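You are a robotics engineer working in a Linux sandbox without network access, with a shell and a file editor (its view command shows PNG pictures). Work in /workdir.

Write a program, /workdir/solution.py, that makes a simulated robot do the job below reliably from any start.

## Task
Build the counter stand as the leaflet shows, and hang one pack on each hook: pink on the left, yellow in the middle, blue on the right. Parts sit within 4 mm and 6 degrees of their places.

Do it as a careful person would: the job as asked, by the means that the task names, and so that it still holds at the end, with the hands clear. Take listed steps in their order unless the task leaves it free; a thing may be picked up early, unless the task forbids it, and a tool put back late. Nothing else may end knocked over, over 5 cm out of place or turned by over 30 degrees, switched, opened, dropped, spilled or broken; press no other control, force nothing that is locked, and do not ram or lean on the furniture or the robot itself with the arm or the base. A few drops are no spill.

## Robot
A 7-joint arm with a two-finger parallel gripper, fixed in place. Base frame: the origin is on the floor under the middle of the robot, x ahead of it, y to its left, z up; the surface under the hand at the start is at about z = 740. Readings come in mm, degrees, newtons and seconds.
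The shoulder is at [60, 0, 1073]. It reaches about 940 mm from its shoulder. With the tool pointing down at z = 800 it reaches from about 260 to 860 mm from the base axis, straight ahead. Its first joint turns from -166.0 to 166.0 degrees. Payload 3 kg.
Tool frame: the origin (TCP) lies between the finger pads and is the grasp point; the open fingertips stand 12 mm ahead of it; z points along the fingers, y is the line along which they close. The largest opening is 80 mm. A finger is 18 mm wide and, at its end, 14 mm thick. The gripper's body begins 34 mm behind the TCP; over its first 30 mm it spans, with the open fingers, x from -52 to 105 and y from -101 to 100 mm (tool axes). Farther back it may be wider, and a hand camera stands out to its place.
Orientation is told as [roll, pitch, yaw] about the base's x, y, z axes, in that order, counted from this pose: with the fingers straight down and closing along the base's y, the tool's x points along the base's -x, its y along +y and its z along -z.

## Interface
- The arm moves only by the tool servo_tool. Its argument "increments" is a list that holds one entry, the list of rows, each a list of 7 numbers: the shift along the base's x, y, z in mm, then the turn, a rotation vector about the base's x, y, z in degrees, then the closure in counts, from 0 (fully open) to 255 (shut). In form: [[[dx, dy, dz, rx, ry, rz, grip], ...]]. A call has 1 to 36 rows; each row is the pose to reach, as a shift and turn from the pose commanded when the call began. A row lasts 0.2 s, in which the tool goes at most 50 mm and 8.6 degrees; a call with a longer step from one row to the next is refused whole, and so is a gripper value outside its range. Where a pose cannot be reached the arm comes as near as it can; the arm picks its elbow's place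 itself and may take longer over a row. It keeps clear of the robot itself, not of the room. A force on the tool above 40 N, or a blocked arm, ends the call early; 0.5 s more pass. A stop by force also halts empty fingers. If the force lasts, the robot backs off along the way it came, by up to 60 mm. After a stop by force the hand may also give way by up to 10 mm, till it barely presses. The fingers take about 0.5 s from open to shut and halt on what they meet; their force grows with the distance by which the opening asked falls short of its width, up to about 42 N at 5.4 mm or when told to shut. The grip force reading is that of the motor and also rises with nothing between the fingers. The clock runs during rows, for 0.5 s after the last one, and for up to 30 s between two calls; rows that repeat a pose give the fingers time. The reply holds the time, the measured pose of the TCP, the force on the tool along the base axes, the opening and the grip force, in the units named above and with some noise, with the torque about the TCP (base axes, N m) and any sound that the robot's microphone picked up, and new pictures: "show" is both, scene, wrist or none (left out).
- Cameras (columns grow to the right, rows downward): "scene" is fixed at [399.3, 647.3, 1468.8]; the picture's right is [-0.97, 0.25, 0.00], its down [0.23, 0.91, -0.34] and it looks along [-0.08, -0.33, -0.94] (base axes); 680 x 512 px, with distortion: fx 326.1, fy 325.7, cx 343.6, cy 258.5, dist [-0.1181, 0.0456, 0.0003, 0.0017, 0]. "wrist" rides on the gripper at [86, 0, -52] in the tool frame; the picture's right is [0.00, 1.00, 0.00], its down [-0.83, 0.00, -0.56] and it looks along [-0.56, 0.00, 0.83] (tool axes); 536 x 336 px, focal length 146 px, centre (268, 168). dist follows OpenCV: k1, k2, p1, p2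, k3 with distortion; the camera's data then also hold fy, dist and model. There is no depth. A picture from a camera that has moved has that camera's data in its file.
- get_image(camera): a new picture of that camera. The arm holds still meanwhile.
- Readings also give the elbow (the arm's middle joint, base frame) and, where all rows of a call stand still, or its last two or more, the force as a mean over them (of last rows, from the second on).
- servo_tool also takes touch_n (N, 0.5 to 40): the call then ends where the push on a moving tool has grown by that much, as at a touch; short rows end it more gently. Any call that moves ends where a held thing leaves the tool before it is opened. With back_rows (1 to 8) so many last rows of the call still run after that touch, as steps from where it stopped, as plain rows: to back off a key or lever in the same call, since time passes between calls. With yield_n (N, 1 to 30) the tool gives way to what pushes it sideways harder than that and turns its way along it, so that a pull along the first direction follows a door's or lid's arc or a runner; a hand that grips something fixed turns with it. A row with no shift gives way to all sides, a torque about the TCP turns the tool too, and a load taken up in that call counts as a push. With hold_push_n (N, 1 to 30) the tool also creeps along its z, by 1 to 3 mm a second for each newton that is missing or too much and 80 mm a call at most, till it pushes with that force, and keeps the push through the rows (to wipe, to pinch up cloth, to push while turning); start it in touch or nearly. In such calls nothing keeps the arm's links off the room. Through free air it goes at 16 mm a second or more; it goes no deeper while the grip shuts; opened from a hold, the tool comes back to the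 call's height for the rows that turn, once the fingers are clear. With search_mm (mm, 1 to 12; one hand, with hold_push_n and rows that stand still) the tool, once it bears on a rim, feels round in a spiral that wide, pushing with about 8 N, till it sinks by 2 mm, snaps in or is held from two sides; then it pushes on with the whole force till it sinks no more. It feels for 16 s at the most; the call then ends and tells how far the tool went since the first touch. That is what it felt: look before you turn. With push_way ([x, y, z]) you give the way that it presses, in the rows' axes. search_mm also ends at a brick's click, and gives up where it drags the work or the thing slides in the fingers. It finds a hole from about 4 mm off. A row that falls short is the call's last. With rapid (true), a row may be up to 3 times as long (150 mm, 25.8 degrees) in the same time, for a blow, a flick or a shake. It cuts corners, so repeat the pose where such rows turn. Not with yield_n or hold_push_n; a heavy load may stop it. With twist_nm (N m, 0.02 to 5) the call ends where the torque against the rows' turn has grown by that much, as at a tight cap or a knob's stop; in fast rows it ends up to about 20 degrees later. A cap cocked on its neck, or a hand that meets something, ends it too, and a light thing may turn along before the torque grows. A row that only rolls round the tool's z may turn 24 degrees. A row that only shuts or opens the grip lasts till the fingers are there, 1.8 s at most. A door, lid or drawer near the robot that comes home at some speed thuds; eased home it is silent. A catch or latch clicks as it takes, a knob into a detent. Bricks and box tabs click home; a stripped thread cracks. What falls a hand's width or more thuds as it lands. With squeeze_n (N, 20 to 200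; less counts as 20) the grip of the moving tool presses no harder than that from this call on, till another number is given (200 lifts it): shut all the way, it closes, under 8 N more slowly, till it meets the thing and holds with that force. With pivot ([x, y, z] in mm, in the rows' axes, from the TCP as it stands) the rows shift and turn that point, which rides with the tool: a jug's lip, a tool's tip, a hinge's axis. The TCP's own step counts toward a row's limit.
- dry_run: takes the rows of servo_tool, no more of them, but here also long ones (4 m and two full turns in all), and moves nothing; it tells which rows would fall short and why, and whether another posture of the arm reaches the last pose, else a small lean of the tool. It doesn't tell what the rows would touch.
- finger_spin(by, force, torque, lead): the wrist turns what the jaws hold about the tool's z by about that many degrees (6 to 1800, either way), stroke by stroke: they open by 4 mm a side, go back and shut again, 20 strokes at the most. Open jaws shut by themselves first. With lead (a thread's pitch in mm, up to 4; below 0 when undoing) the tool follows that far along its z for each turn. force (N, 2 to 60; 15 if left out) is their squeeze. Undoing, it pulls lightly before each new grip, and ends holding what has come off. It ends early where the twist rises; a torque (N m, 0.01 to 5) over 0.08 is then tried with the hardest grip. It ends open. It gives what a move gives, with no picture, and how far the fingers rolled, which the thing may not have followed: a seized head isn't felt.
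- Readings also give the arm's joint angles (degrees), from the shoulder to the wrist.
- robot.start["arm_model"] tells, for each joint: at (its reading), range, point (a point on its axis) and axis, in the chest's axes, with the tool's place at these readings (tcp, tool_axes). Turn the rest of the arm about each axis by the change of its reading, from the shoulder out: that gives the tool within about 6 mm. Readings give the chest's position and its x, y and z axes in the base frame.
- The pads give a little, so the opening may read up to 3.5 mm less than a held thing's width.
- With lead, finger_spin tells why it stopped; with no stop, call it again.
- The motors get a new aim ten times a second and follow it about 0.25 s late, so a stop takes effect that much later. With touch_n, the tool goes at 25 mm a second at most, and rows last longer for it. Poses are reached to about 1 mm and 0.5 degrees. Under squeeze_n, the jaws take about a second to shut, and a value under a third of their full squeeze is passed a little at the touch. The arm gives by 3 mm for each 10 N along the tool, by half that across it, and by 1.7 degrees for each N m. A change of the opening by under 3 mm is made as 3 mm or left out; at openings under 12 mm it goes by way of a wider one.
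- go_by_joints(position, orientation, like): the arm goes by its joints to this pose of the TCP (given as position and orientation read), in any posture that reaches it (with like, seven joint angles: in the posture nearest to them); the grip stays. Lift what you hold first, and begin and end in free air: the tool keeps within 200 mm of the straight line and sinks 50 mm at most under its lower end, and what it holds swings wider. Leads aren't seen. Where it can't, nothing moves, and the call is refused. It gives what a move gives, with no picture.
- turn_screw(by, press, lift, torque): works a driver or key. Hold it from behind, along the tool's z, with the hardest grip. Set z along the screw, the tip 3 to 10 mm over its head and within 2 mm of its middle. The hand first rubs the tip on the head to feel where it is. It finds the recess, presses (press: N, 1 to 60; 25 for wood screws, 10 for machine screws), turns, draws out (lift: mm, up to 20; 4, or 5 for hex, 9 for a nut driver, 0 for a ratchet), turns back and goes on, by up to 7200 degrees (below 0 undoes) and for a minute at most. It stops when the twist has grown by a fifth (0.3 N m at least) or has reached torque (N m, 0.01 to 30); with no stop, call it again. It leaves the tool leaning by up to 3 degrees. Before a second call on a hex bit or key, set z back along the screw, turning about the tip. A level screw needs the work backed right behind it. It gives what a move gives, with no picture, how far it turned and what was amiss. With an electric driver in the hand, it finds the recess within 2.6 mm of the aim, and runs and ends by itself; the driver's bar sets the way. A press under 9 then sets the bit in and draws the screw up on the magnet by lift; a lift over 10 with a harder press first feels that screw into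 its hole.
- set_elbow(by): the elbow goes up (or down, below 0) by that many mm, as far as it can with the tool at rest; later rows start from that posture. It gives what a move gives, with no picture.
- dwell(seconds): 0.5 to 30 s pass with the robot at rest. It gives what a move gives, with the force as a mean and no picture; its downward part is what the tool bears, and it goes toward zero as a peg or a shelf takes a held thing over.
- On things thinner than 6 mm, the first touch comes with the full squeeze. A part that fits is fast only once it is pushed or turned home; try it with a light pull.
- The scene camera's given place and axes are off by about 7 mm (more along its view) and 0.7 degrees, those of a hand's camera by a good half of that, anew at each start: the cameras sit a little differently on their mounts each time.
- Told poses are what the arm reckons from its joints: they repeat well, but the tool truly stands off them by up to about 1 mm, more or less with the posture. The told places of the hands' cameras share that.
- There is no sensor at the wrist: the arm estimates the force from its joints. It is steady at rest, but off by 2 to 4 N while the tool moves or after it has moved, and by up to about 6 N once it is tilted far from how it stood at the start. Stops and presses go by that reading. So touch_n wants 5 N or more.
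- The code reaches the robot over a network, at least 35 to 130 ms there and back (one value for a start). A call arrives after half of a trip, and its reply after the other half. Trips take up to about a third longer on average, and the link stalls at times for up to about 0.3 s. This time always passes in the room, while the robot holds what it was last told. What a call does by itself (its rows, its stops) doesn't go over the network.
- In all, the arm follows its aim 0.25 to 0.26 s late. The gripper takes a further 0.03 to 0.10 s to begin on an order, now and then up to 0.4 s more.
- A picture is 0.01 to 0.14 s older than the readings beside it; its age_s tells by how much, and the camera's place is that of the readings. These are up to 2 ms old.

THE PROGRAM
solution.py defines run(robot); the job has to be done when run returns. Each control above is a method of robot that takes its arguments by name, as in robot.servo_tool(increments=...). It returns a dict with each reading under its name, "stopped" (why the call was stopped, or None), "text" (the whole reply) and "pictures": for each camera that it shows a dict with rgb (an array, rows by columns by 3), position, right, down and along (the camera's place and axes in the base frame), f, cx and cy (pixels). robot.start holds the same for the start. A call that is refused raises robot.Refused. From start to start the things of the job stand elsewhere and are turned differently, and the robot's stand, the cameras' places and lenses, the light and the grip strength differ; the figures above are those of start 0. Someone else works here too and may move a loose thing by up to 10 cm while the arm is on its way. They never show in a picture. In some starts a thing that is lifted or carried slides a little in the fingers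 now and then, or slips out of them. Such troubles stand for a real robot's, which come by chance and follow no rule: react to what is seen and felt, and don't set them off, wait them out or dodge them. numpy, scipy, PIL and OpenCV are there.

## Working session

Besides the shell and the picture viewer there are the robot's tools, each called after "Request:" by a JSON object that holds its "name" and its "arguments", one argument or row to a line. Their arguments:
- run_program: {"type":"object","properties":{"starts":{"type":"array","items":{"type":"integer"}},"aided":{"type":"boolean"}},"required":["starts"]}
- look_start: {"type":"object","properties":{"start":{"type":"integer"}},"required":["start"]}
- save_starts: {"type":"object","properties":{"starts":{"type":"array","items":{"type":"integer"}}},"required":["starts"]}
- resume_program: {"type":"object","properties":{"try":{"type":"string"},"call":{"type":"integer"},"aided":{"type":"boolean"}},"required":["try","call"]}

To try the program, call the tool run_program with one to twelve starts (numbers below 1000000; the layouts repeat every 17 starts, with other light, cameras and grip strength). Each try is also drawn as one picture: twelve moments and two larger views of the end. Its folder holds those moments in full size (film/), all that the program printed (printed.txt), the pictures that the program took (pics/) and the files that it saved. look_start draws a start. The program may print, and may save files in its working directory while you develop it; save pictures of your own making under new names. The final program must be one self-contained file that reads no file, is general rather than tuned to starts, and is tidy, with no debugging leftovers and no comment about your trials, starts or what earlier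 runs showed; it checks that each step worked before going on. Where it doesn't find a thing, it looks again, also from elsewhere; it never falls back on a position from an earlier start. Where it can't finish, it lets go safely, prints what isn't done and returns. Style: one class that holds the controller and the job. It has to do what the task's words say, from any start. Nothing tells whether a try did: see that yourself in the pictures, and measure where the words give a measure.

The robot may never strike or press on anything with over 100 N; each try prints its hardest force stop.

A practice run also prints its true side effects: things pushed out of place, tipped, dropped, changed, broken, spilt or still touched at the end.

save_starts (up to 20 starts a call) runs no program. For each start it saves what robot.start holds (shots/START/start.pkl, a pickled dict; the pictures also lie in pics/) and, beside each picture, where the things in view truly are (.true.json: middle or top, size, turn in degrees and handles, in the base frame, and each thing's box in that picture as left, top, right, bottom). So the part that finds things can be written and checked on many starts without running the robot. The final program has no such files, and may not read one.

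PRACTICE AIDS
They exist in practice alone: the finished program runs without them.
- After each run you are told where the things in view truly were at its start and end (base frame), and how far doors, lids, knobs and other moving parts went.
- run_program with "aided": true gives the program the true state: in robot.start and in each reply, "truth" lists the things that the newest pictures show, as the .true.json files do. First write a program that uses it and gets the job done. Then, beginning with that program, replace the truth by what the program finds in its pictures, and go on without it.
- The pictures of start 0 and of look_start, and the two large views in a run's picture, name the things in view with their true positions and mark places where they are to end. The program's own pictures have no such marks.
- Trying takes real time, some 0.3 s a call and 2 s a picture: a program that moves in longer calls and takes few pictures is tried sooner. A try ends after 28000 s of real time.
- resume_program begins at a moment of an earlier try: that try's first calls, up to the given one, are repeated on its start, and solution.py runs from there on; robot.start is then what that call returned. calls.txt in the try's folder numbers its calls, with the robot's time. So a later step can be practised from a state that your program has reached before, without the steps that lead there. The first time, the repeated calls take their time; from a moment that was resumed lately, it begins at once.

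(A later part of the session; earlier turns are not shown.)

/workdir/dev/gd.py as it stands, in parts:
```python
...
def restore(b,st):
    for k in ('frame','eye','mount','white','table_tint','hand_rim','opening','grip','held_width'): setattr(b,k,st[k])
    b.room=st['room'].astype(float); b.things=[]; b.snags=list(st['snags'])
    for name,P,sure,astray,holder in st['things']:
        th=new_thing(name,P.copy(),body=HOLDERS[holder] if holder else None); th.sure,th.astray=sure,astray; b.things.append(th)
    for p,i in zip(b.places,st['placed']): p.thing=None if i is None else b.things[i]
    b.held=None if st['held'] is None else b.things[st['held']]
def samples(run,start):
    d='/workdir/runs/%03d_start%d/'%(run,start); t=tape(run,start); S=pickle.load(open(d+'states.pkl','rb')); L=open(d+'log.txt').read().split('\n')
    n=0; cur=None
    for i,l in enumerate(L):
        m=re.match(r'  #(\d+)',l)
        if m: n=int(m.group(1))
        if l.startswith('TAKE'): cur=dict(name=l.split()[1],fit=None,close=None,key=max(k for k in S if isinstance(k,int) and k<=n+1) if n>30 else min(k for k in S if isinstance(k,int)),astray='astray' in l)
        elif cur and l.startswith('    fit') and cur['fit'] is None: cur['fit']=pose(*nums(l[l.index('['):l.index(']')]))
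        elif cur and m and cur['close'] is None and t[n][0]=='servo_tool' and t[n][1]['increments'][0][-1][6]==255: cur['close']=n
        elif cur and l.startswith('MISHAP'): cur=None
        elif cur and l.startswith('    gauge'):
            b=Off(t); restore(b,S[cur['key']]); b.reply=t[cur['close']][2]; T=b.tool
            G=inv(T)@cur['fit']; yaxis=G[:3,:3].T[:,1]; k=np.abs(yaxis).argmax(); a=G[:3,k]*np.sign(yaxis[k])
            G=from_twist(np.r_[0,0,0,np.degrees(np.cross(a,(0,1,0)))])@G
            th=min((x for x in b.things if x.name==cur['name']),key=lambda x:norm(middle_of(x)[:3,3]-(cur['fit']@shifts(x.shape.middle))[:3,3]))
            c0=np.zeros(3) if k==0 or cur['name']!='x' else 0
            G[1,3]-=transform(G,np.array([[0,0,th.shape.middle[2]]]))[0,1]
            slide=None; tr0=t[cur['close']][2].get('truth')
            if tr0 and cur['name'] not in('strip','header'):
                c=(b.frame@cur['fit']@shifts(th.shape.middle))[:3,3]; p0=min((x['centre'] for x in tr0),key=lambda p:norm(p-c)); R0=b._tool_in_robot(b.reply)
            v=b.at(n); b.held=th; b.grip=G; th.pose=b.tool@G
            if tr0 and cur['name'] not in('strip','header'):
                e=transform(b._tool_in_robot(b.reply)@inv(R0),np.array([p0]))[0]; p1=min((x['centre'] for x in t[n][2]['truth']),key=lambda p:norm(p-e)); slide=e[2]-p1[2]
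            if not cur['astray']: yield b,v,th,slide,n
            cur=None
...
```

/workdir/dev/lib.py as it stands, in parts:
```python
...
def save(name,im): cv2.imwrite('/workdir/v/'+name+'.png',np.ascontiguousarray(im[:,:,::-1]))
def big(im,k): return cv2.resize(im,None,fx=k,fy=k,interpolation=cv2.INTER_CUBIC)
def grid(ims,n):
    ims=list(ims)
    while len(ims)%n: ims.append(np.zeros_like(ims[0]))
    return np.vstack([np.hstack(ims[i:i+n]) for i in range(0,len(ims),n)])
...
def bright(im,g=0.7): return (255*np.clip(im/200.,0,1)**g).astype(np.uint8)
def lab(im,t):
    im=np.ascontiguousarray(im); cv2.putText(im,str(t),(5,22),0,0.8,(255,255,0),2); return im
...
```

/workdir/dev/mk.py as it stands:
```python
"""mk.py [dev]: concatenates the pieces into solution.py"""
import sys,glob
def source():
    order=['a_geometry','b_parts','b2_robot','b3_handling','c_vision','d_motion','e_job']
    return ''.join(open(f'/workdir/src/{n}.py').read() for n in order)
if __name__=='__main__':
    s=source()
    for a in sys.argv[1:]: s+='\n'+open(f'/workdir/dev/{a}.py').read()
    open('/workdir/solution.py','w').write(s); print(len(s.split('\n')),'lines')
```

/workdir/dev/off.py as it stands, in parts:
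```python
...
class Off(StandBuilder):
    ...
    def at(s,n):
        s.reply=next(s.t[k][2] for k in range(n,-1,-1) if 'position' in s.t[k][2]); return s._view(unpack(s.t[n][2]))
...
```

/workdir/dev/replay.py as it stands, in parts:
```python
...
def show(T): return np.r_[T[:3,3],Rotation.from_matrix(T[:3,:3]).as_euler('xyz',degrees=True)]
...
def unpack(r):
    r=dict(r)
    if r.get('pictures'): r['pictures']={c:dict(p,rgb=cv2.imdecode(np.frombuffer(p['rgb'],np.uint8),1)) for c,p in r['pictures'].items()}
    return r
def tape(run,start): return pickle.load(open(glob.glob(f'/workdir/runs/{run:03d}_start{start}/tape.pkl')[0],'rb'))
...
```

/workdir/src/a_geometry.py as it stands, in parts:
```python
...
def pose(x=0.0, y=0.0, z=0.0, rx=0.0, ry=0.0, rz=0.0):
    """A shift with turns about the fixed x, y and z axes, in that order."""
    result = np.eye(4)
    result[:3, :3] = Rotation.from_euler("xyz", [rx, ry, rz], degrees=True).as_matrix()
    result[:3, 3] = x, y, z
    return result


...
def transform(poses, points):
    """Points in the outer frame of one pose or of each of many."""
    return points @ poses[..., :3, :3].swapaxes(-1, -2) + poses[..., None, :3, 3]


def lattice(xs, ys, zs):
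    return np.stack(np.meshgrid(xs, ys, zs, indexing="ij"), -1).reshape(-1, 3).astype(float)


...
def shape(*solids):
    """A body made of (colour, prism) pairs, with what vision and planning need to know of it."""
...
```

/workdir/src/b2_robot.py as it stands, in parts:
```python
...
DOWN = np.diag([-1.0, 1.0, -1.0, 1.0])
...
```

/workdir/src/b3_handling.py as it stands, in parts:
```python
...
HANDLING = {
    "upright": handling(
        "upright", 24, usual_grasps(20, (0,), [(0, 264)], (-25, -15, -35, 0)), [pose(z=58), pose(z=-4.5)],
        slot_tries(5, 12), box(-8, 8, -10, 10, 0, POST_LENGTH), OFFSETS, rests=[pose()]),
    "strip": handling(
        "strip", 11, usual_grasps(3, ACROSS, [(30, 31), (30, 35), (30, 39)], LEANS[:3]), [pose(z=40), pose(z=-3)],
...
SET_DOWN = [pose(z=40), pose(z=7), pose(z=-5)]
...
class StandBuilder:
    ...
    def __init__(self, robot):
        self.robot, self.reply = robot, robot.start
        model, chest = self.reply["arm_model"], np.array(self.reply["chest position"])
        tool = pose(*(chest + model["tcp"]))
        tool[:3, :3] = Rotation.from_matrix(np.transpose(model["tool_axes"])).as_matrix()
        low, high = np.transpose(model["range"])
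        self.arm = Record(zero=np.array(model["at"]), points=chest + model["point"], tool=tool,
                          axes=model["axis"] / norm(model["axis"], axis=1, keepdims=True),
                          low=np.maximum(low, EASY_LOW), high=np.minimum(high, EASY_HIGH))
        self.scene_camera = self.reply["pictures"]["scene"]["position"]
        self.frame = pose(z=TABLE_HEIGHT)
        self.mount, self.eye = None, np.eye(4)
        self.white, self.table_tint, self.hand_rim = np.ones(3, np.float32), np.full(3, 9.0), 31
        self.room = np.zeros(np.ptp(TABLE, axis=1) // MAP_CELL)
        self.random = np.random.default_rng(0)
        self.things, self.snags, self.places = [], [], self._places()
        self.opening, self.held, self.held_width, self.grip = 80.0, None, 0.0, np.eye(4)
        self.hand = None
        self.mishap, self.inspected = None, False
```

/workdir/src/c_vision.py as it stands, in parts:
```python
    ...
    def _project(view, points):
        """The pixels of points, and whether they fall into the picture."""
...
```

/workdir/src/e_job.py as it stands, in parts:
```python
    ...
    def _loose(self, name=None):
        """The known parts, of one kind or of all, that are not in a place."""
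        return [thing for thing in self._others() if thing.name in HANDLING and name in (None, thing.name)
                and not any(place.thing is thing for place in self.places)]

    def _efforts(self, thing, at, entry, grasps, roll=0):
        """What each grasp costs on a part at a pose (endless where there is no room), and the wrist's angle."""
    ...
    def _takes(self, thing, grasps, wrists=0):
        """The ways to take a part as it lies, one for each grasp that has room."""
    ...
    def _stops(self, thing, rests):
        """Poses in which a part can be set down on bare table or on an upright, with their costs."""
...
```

View /workdir/v/g1.png

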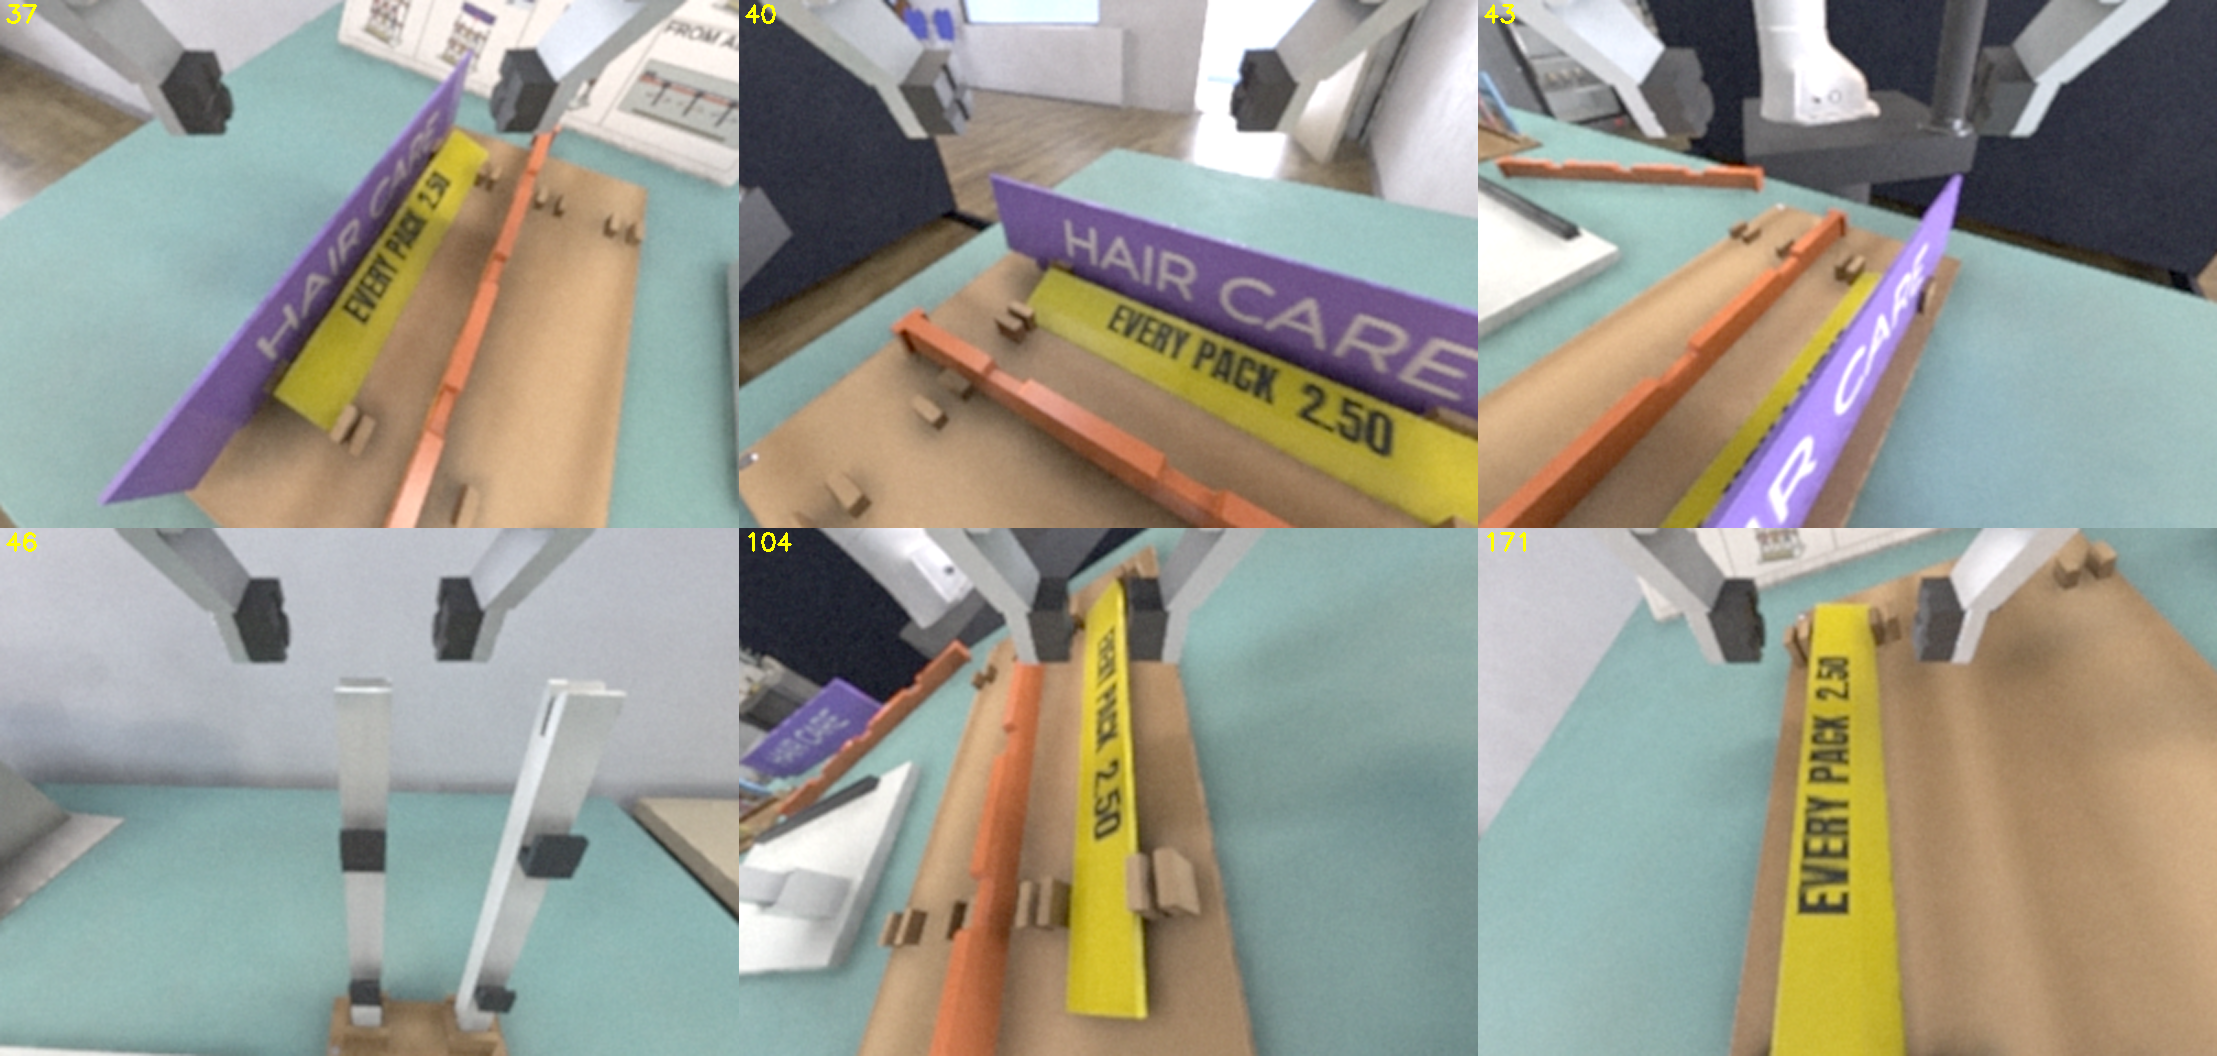

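```bash
cd /workdir; L=runs/014_start8/log.txt; grep -E "^[A-Z]" $L | sed -n 2,42p | cut -c1-150; echo; grep -E "#13[2-9] " $L | cut -c1-200;  L=runs/014_start6/log.txt; grep -E "#6(1[7-9]|2[0-2]) " $L | cut -c1-170; grep -B9 "missed the blue" $L | head -24 | cut -c1-170
```

```text
TAKE upright [  64.7 -249.8    7.4   -0.     0.     2.4] tool [  64.9 -249.5  271.4   -0.1  -25.     2.5] w 20.0 roll 0 cost 0.3  
PUT upright [  0.  140.   14.3   0.    0.    0. ]
TAKE upright [  64.8 -330.1    7.    -0.     0.1   -0.9] tool [  65.1 -330.1  271.    -0.   -24.9   -0.9] w 20.0 roll 0 cost 0.1  
PUT upright [   0.  -140.    14.3    0.     0.     0. ]
TAKE strip [-71.8 277.2   7.5   0.3   0.3  87.5] tool [-41.7 276.1  38.4   0.3  -0.3 177.5] w 3.0 roll 0 cost 0.3  
PUT strip [-99.   0.  16.   0.   0.   0.]
MISHAP the strip did not go into its place
SETDOWN strip [-210.   10.    0.    0.    0.    0.]
DOUBT strip [-210.1    9.8   10.2    0.4   -0.3    0.1]
LOCATE strip from call 115
FOUND strip 0.95 [-211.6    1.4    0.4  173.6   89.   173. ]
TAKE strip [-211.6    1.4    0.4 -173.6  -89.    -7. ] tool [-193.8    1.2   15.1   -1.     0.1  -90.6] w 35.00000000000003 roll 0 cost 21.6 sink astr
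SETDOWN strip [ 18.5 140.1 299.  -16.1 -89.8  16.1]
MISHAP the strip slipped out of the fingers
LOCATE strip from call 150
FOUND strip 0.92 [ 84.8 154.1  18.1 112.6 -82.1 -78.6]
TAKE bar [-75.3 235.2   8.   -0.    0.3 -90. ] tool [-97.3 235.1  31.5   0.3  12.    0.1] w 8.0 roll 0 cost 11.6  
SETDOWN bar [-180.   10.    0.    0.    0.    0.]
DOUBT bar [-179.8   10.4   -0.1    0.     0.4    0.1]
LOCATE bar from call 183
FOUND bar 0.74 [-180.3   10.    -0.3    0.     1.8    0.1]
TAKE strip [ 84.8 154.1  18.1 112.6 -82.1 -78.6] tool [  4.  241.5  34.3  -3.8  37.7 121.6] w 34.99999999999994 roll 0 cost 21.1  astray
DOUBT strip [ 84.8 154.1  18.1 112.6 -82.1 -78.6]
MISHAP the strip is no longer where it was
LOCATE strip from call 210
FOUND strip 0.93 [ 75.9 137.8  10.6  46.3 -83.8  -4.5]
TAKE strip [ 75.9 137.8  10.6  46.3 -83.8  -4.5] tool [-15.5 214.7  23.3   5.6  40.3 135.6] w 35.00000000000001 roll 0 cost 23.6  astray
SETDOWN strip [  18.5  140.1  299.    16.1   89.8 -163.9]
DOUBT strip [ 19.7 139.8 294.7  80.5  89.6 -99.3]
LOCATE strip from call 244
FOUND strip 0.90 [-16.3 140.8 298.7   2.9  88.4   3.5]
TAKE strip [-16.3 140.8 298.7   2.9  88.4   3.5] tool [  0.7 140.9 314.1  -1.6  -0.1  90.5] w 34.99999999999997 roll 0 cost 13.0 sink astray
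SETDOWN strip [ 18.5 140.1 299.  -16.1 -89.8  16.1]
DOUBT strip [ 18.7 140.3 300.2  90.8 -90.  -91.1]
LOCATE strip from call 274
FOUND strip 0.92 [ -16.4  139.7  299.7 -170.6   89.  -170.9]
TAKE strip [-16.4 139.7 299.7 170.6 -89.    9.1] tool [  1.4 139.6 314.4   1.    0.2  89.7] w 34.99999999999997 roll 0 cost 13.0 sink astray
SETDOWN strip [ 18.5 140.1 299.  -16.1 -89.8  16.1]
DOUBT strip [  20.   140.5  300.3  129.9  -90.  -130. ]
LOCATE strip from call 311
FOUND strip 0.94 [  20.5  139.1  299.5   33.1   89.9 -147.1]

  #132 259s feel [-193.5    2.    55.7    0.1   -0.   -90.3] F [2.1, 0.7, 0.8] op 46.4 q3 -21 q4 162 q6 9
  #133 263s feel [-192.9    2.    15.3    0.1   -0.   -90.8] F [0.5, -0.2, 1.2] op 46.4 q3 -5 q4 158 q6 3
  #134 265s feel [-193.3    1.3   11.2    0.1   -0.   -90.5] F [0.4, -0.1, 2.2] op 46.4 q3 -3 q4 158 q6 2 stopped in row 7: the force on the tool changed by as much as was asked; the commanded pose no
  #135 266s move [-193.3    1.3   11.2    0.1   -0.   -90.5] F [0.9, -0.2, -0.3] op 46.4 q3 -3 q4 158 q6 2
  #136 267s move [-193.1    2.2   11.6    0.    -0.   -90.5] F [0.3, -0.7, 0.1] op 34.8 q3 -4 q4 158 q6 2
  #137 270s feel [-192.7    1.3   63.4    0.    -0.   -90.6] F [-0.1, -1.1, -0.8] op 34.8 q3 -24 q4 162 q6 11
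  #138 276s move [-123.6    2.   428.9   -0.    -0.2   70.5] F [1.9, -1.3, -0.1] op 34.8 q3 -44 q4 128 q6 81
  #139 280s move [  0.6 139.2 351.1   0.2   0.2  90.4] F [1.3, 0.1, 1.4] op 0.0 q3 -57 q4 112 q6 66 heard: thud stopped in row 18: the held thing left the tool; the commanded pose is now the measured 
  #617 1286s move [ -97.  -262.    95.2    0.1   22.6 -107.5] F [1.9, -0.3, 1.0] op 79.5 q3 6 q4 111 q6 50
  #618 photo
  #619 1288s feel [ -95.2 -258.8   82.7   -0.    24.6 -107.4] F [0.8, -1.1, 1.3] op 79.5 q3 7 q4 110 q6 51
  #620 1292s feel [ -90.7 -243.    47.7   -0.    24.6 -107.4] F [0.9, 1.6, 1.7] op 79.5 q3 7 q4 111 q6 47
  #621 1293s move [ -90.6 -243.2   47.8   -0.2   24.6 -107.6] F [0.9, -0.1, 3.9] op 60.7 q3 7 q4 111 q6 47
  #622 1296s feel [ -90.1 -242.9   99.1   -0.1   24.3 -107.5] F [0.7, 1.6, 2.2] op 0.0 q3 7 q4 112 q6 51 stopped in row 8: the held thing left the tool; the commanded pos
  #649 1348s set_elbow [ -76.3 -250.9  110.2    0.3   -5.3   91.3] F [0.0, 1.0, 2.0] op 79.9 q3 20 q4 115 q6 42 out of reach, approached as far as the arm can: row 1
  #650 photo
    fit blue 0.86 [ -78.3 -178.    -0.1   -0.    50.6  -88.8] moved [-0.1  0.1  0.2  0.1 -0.1  0.2] | truth-est [-0.3  1.2  0.8] tilt 51
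  #651 1349s feel [ -76.6 -249.8   98.6   -0.1   -5.5   91. ] F [0.9, 1.8, 0.8] op 79.9 q3 20 q4 115 q6 40
  #652 1353s feel [ -77.  -246.1   58.5   -0.1   -5.5   91. ] F [1.1, 2.5, 2.4] op 79.9 q3 18 q4 115 q6 36
  #653 1354s move [ -77.  -246.1   58.5   -0.1   -5.5   91. ] F [1.0, 2.5, 2.4] op 59.9 q3 18 q4 115 q6 36
  #654 1355s move [ -77.  -246.1   58.5   -0.1   -5.5   91. ] F [0.9, 2.6, 2.5] op 79.9 q3 18 q4 115 q6 36
  #655 1358s feel [ -77.2 -251.5  110.4   -0.2   -5.5   91. ] F [0.7, 1.7, 2.2] op 79.9 q3 20 q4 115 q6 41
DOUBT blue [ -78.3 -178.    -0.1   -0.    50.6  -88.8]
MISHAP the fingers missed the blue
--
  #683 1406s set_elbow [ -76.  -251.2  110.5   -0.4    5.5  -88.8] F [1.1, 1.9, 1.5] op 79.9 q3 -14 q4 114 q6 43 out of reach, approached as far as the arm can: row 1
  #684 photo
    fit blue 0.83 [ -78.2 -178.2   -0.3   -0.8   50.5  -89.6] moved [-0.   0.2 -0.   0.1  0.  -0. ] | truth-est [-0.5  1.3  0.9] tilt 51
  #685 1408s feel [ -75.6 -250.    98.5   -0.4    5.5  -88.8] F [2.0, 0.5, 3.0] op 79.9 q3 -14 q4 114 q6 42
  #686 1412s feel [ -76.6 -246.4   58.3   -0.4    5.5  -89.3] F [1.1, 0.5, 2.7] op 79.9 q3 -12 q4 114 q6 38
  #687 1413s move [ -76.5 -246.5   58.4   -0.4    5.5  -89.3] F [1.1, 0.5, 2.7] op 59.6 q3 -12 q4 114 q6 38
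  #688 1414s move [ -76.5 -246.5   58.4   -0.4    5.5  -89.3] F [1.2, 0.5, 2.8] op 79.9 q3 -12 q4 114 q6 38
  #689 1417s feel [ -76.3 -251.2  110.7   -0.4    5.5  -89.3] F [1.9, 1.3, 1.0] op 79.9 q3 -14 q4 114 q6 43
DOUBT blue [ -78.2 -178.2   -0.3   -0.8   50.5  -89.6]
MISHAP the fingers missed the blue
--
  #718 1465s move [ -74.1 -271.3  104.1   -0.8   28.3  -89.1] F [1.4, 0.2, 1.1] op 79.9 q3 -13 q4 95 q6 71
  #719 photo
```

```bash
cd /workdir/dev; ./py <<'E'
from off import *
from lib import *
t=tape(14,6)
for x in t[650][2]['truth']:
    if 'pack' in x['name']: print(x)
print(t[653][2]['finger_force'],t[621][2]['finger_force'], [ (n,c[2]['opening'],c[2]['finger_force']) for n,c in enumerate(t) if c[0]=='servo_tool' and 40<c[2]['opening']<70 and c[2]['finger_force']>10][:30])
t8=tape(14,8); print([ (n,c[2]['opening'],c[2]['finger_force']) for n,c in enumerate(t8) if c[0]=='servo_tool' and 28<c[2]['opening']<70 and c[2]['finger_force']>10][:40:3])
def im(n,x0=188,x1=348,y0=70,y1=210,k=5): return lab(big(bright(unpack(t[n][2])['pictures']['wrist']['rgb'][::-1,::-1][y0:y1,x0:x1]),k),n)
save('g1',grid([im(618),im(650)],2))
E
```

```text
{'name': 'hair clip pack', 'centre': [617.0, -48.0, 794.0], 'size': [64.0, 14.0, 92.0], 'yaw': -45.0, 'tilt': 0, 'foot_top_z': [748.0, 840.0]}
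{'name': 'hair band pack', 'centre': [673.0, -105.0, 794.0], 'size': [64.0, 14.0, 92.0], 'yaw': -45.0, 'tilt': 0, 'foot_top_z': [748.0, 840.0]}
{'name': 'hair pin pack', 'centre': [472.0, 552.0, 747.0], 'size': [64.0, 14.0, 92.0], 'yaw': -75.0, 'tilt': 90, 'foot_top_z': [740.0, 754.0]}
{'name': 'hair clip pack', 'centre': [714.0, -64.0, 794.0], 'size': [64.0, 14.0, 92.0], 'yaw': -45.0, 'tilt': 0, 'foot_top_z': [748.0, 840.0]}
{'name': 'hair band pack', 'centre': [585.0, 147.0, 762.0], 'size': [64.0, 14.0, 92.0], 'yaw': 137.0, 'tilt': 90, 'foot_top_z': [754.0, 771.0]}
{'name': 'hair pin pack', 'centre': [619.0, 106.0, 770.0], 'size': [64.0, 14.0, 92.0], 'yaw': 47.0, 'tilt': 51, 'foot_top_z': [735.0, 804.0]}
39.8 40.4 [(621, 60.7, 40.4), (653, 59.9, 39.8), (687, 59.6, 41.8), (722, 59.2, 41.9), (758, 59.2, 42.6), (790, 59.2, 41.6), (983, 59.2, 38.9), (1110, 58.5, 40.2), (1314, 58.8, 42.4), (1350, 58.5, 41.2), (1390, 58.5, 41.3), (1425, 58.5, 41.9), (1464, 58.5, 41.8), (1503, 58.5, 41.2)]
[(136, 34.8, 35.3), (235, 35.1, 35.2), (239, 35.1, 34.9), (264, 34.8, 35.2), (267, 35.1, 35.2), (271, 35.1, 35.2), (303, 35.1, 34.8), (307, 35.1, 35.5), (968, 61.5, 33.8), (972, 61.5, 33.9)]
```

View /workdir/v/g1.png

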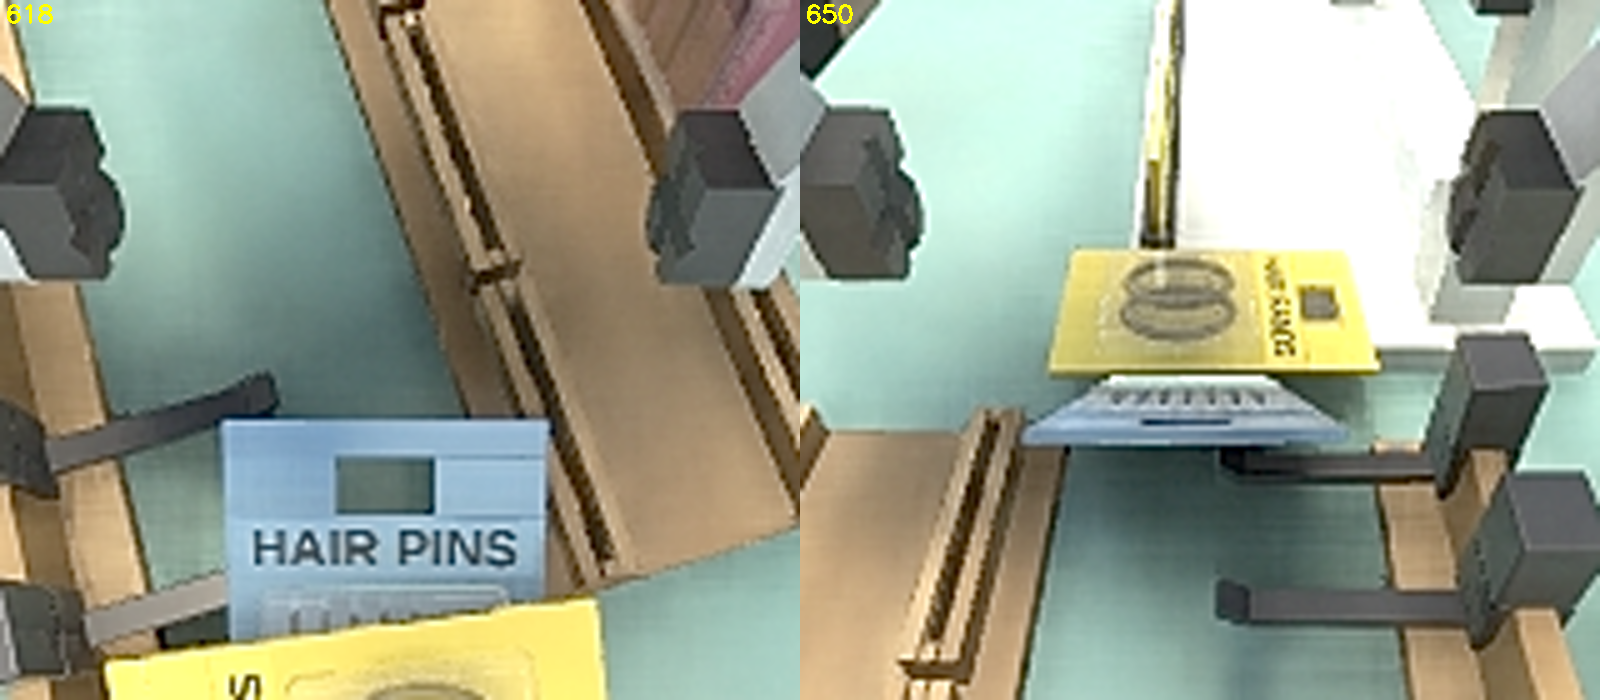

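```bash
cd /workdir/dev; grep -E "FOUND hook|no hook" ../runs/014_start13/log.txt | head -5; ./py <<'E'
from gd import *
t=tape(14,13); S=pickle.load(open('/workdir/runs/014_start13/states.pkl','rb')); ks=[k for k in S if isinstance(k,int)]
b=Off(t); restore(b,S[ks[-1]]); b.reply=t[-1][2] if 'position' in t[-1][2] else t[-2][2]
for h in b._loose('hook'):
    print(show(h.pose),h.astray); way=HANDLING['hook']; print(len(way.grasps))
    m=b._takes(h,way.grasps); 
    for x in m: print('  take',show(x.grasp.pose@DOWN),'w %.0f cost %.1f'%(x.grasp.width,x.cost), 'tilt %.0f'%np.degrees(np.arccos(-(h.pose@x.grasp.pose)[2,2])))
    st=b._stops(h,way.rests); print(len(st))
    for stop,c in st[:4]: print(show(stop),b._efforts(h,stop,SET_DOWN[:-1],way.grasps[[x.index for x in m]])[0])
E
./py <<'E'
from gd import *
from lib import *
t=tape(14,8); S=pickle.load(open('/workdir/runs/014_start8/states.pkl','rb')); b=Off(t); restore(b,S[115]); ims=[]
P=pose(-211.6,1.4,0.4,173.6,89,173)
for n in [n for n in b.photos if 115<n<131][-4:-1]:
    v=b.at(n); g=lattice(0,np.arange(-130,130,.25),np.arange(42,-7,-.25)).reshape(1040,-1,3).transpose(1,0,2)
    px=b._project(v,transform(P,g.reshape(-1,3)))[0].reshape(g.shape[0],-1,2).astype(np.float32)
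    ims.append(np.hstack([cv2.remap(v.rgb,px,None,cv2.INTER_CUBIC)]))
save('g1',np.vstack(ims))
E
```

```text
FOUND hook 0.69 [-128.7  -79.7   21.9   -0.9   -6.3   89.9]
FOUND hook 0.74 [-152.8 -107.1    6.2   91.1    0.5  -81.8]
MISHAP no hook can be taken
MISHAP no hook can be taken
MISHAP no hook can be taken
[-152.8 -107.1    6.2   91.1    0.5  -81.8] True
88
72
[-150.    10.    17.5    0.     0.     0. ] []
[-150.   -20.    17.5    0.     0.     0. ] []
[-183.    10.     7.4   -0.    90.     0. ] []
[-183.   -20.     7.4   -0.    90.     0. ] []<sys>:0: UserWarning: Gimbal lock detected. Setting third angle to zero since it is not possible to uniquely determine all angles.
```

View /workdir/v/g1.png

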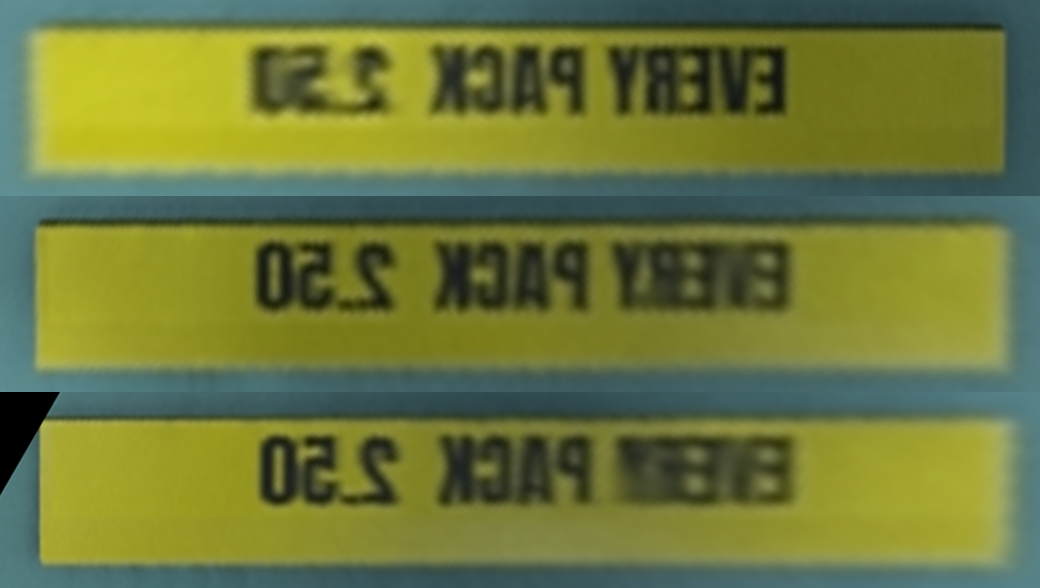

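```bash
cd /workdir; for s in 5 6 7 8 13 14; do grep -h -B1 "^FOUND" runs/014_start$s/log.txt | grep "search" | grep -v "strip\|header" | sed -E 's/ tilt ([0-9]+).*/ t\1/' | awk '!s[$2 $5 $6]++' | head -7; done | cut -c5-110; grep -h "SURVEY" runs/014_*/log.txt; grep -h "NOTFOUND" runs/014_*/log.txt | cut -c1-20 | sort | uniq -c
```

```text
search pink 4 0.94 [62, 146, 6, 10, 89, 17] | truth-est [1.1 0.3 0.1] t90
search pink 4 0.92 [25, -178, 306, 131, 89, -100] | truth-est [ 0.8 -0.6 -0.1] t90
search yellow 4 0.77 [7, -77, 20, -113, 89, -47] | truth-est [ 0.4 -1.3  0.8] t90
search blue 4 0.95 [-65, -132, 28, 130, -77, -92] | truth-est [ 0.9 -0.8  1.5] t99
search blue 4 0.94 [-2, -175, 305, -99, -90, 10] | truth-est [ 0.7 -0.4  0.3] t90
search blue 4 0.69 [-131, -320, 8, 0, 0, 180] | truth-est [ 0.8  0.4 -0.2] t0
search bar 4 0.71 [-180, 10, 2, 0, 2, 0] | truth-est [ 0.3  0.9 -1.3] t0
search bar 4 0.75 [180, -19, 0, 0, 0, -150] | truth-est [-0.2  0.8  0.2] t0
search blue 4 0.78 [-72, -161, 29, -95, -64, 169] | truth-est [0.4 1.  0.7] t92
search yellow 4 0.93 [33, -127, 305, -169, 90, 19] | truth-est [0.1 0.2 0.4] t90
search blue 4 0.95 [172, 184, 5, -71, -90, 41] | truth-est [0.6 1.  1.1] t90
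search blue 4 0.73 [-65, -164, 11, 0, 68, -107] | truth-est [0.9 1.7 2.4] t70
search blue 4 0.92 [-12, 65, 19, -12, -86, 61] | truth-est [0.3 0.2 0.3] t86
search bar 4 0.74 [-180, 10, 0, 0, 2, 0] | truth-est [ 0.3  0.5 -0.1] t0
search hook 4 0.62 [-53, -92, 59, 45, -31, -128] | truth-est [ -8.1 -10.7  21.2] t1
search bar 4 0.67 [-18, 14, 185, 21, -2, -2] | truth-est [0.3 0.6 0.2] t21
search hook 4 0.70 [-21, -125, 154, 22, -3, -2] | truth-est [-0.4 -0.5  0.4] t21
search hook 4 0.72 [-17, 83, 232, 3, -3, -1] | truth-est [ 0.3 -0.1  0.6] t4
search hook 4 0.58 [-98, 28, 259, 176, 43, 91]  0.51 [-100, -4, 259, -171, 58, -98] 
search bar 4 0.79 [-135, 184, 11, -6, -73, 152] | truth-est [-0.9 -0.8 -3. ] t90
search bar 4 0.79 [-180, 11, 0, 0, 0, 180] | truth-est [ 0.4 -0.5 -0.4] t0
search hook 4 0.69 [-129, -80, 22, -1, -6, 90] | truth-est [ 2.9 -0.9 -2.6] t0
search hook 4 0.74 [-153, -107, 6, 91, 0, -82] | truth-est [ 1.  -0.3  1.6] t90
search bar 4 0.76 [180, -19, 0, 0, 0, -149] | truth-est [ 0.4 -0.5  0.2] t0
search blue 4 0.92 [-3, 103, 304, 83, -89, -172] | truth-est [ 0.5 -0.9  1.5] t90
search pink 4 0.70 [-58, 85, 143, 1, -5, 0] | truth-est [-2.1 -0.8 -0.4] t1
search blue 4 0.81 [-63, -86, 141, 0, -1, 0] | truth-est [-0.3  0.2  0.6] t1
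SURVEY frame [453.6 382.4 740.7   0.    0.   45. ] eye [ 1.9 -3.1 -6.7  0.6 -0.1  0.2]
SURVEY frame [524.2 381.8 741.    0.    0.   45. ] eye [ 3.   1.4 -2.2  0.1 -0.1  0.5]
SURVEY frame [453.1 382.3 740.5   0.    0.   45. ] eye [-3.6 -0.2  2.8 -0.3  0.3  0.2]
SURVEY frame [452.2 453.4 740.5   0.    0.   45.1] eye [-0.7 -2.  -7.2  0.4  0.2 -0.5]
SURVEY frame [524.5 311.1 740.4  -0.   -0.   44.9] eye [-3.   2.1 -8.2  0.5 -0.  -0.4]
SURVEY frame [559.4 417.2 741.   -0.    0.   44.9] eye [-0.1  2.5 -1.7 -0.3 -0.4  0.3]
SURVEY frame [453.5 382.6 741.1   0.    0.   45. ] eye [-5.5 -4.2 -2.1  0.2 -0.3  0.3]
      1 NOTFOUND bar 0.57 [ 
      2 NOTFOUND hook 0.42 [
```

```bash
cd /workdir/dev; ./py <<'E'
from replay import *
t=tape(14,1); print(np.array(t[0][2]['arm_model']['range']).tolist())
for run,s,n in ((13,1,26),(13,13,42),(13,5,160),(13,6,43),(13,8,104),(14,13,334),(14,13,386),(14,8,139),(14,6,622)):
    t=tape(run,s); L=open('/workdir/runs/%03d_start%d/log.txt'%(run,s)).read().split('\n')
    i=next(k for k,l in enumerate(L) if l.startswith('  #%d '%n)); tk=next(l for l in L[i::-1] if l.startswith('TAKE'))
    c=next(k for k in range(n,0,-1) if t[k][0]=='servo_tool' and t[k][1]['increments'][0][-1][6]<255)+1
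    print(run,s,tk[:60],'| held %.1fs'%(t[n][2]['clock']-t[c][2]['clock']),'rows',len(t[n][1]['increments'][0]),L[i][:60],L[i][L[i].find('stopped'):][:18])
E
```

```text
[[-164.0, 164.0], [-99.0, 99.0], [-164.0, 164.0], [6.0, 174.0], [-164.0, 164.0], [-33.0, 179.0], [-209.0, 119.0]]
13 1 TAKE upright [  64.9 -250.2    6.6    0.2   -0.1    2.4] gra | held 4.9s rows 21   #26 58s move [  47.5 -150.7  360.8    0.1  -25.4    1.2] F stopped in row 7: 
13 13 TAKE upright [  64.5 -249.9    8.     0.1   -0.     0.4] gra | held 5.8s rows 21   #42 86s move [ 27.  -24.1 361.5   0.4 -24.9  -0.3] F [-0.2 stopped in row 12:
13 5 TAKE yellow [-131.  -240.9    6.3    0.     0.1   -0.2] gras | held 2.5s rows 8   #160 339s feel [-130.3 -261.3  147.4   -0.3   -0.2  -90.1] stopped in row 7: 
13 6 TAKE upright [  65.5 -330.5    6.7    0.1    0.1   -1.1] gra | held 5.6s rows 23   #43 95s move [ 32.6 -95.7 360.   -0.6 -25.1   0.1] F [0.2, stopped in row 12:
13 8 TAKE hook [ -11.  -345.2   38.6    0.    -2.1    0.2] grasp  | held 2.8s rows 8   #104 220s feel [ -11.2 -344.9  105.3   -2.2  -15.8   90.6] stopped in row 8: 
14 13 TAKE hook [ -10.8 -304.6   40.    -0.    -2.     0.2] tool [ | held 8.2s rows 27   #334 664s move [-165.5  -84.3  177.9    0.   -19.2  -90.2] stopped in row 20:
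14 13 TAKE hook [ -10.8 -344.6   39.8   -0.3   -2.     0.6] tool [ | held 9.4s rows 34   #386 770s move [-164.8   37.9  179.2   -0.2  -19.2   89.9] stopped in row 25:
14 8 TAKE strip [-211.6    1.4    0.4 -173.6  -89.    -7. ] tool  | held 13.5s rows 19   #139 280s move [  0.6 139.2 351.1   0.2   0.2  90.4] F [1. stopped in row 18:
14 6 TAKE blue [ -65.4 -164.3   11.    -0.1  -67.8   72.6] tool [ | held 3.2s rows 8   #622 1296s feel [ -90.1 -242.9   99.1   -0.1   24.3 -107.5 stopped in row 8: 
```

```bash
cd /workdir/dev; ./py <<'E'
from replay import *
for run,s,ns in ((13,1,range(24,27)),(14,1,range(29,32)),(13,6,range(41,44)),(14,6,range(0,0))):
    t=tape(run,s)
    for n in ns:
        k,r=t[n][1],t[n][2]; rows=np.array(k['increments'][0]); print(run,s,n,{a:b for a,b in k.items() if a!='increments'},'step %.0f'%norm(np.diff(rows[:,:3],axis=0),axis=1).max(),rows[-1,6],r['clock'],r['opening'],r['finger_force'],r['ft_force'])
E
tail -5 ../runs/013_start1/calls.txt | cut -c1-200; cat ../runs/013_start1/printed.txt | tail -5 | cut -c1-200
```

```text
13 1 24 {} step 0 255.0 52.6 20.0 26.9 [-1.4, 0.9, 0.4]
13 1 25 {'touch_n': 25} step 7 255.0 55.4 20.0 26.3 [-0.8, -0.8, -2.7]
13 1 26 {} step 28 255.0 57.5 0.0 19.6 [-0.6, -1.2, -0.5]
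14 1 29 {} step 0 255.0 63.7 20.0 27.4 [-1.9, 0.5, 1.3]
14 1 30 {'touch_n': 25} step 7 255.0 66.5 20.0 26.6 [-0.9, -1.4, -2.6]
14 1 31 {} step 28 255.0 70.6 20.0 26.7 [-1.1, -1.1, -1.5]
13 6 41 {} step 0 255.0 89.2 20.0 42.7 [0.6, 2.2, 0.9]
13 6 42 {'touch_n': 25} step 7 255.0 92.0 20.0 41.9 [0.8, 1.3, 0.7]
13 6 43 {} step 30 255.0 94.8 0.0 33.1 [0.2, 0.8, 1.6]
24 52.6 s servo_tool
25 55.4 s servo_tool
26 57.5 s servo_tool
27 57.5 s get_image
28 57.6 s get_image
  File "solution.py", line 797, in _servo
    raise RuntimeError(f"the {lost.name} slipped out of the fingers")
RuntimeError: the upright slipped out of the fingers

real 105 cpu 15 calls 29
```

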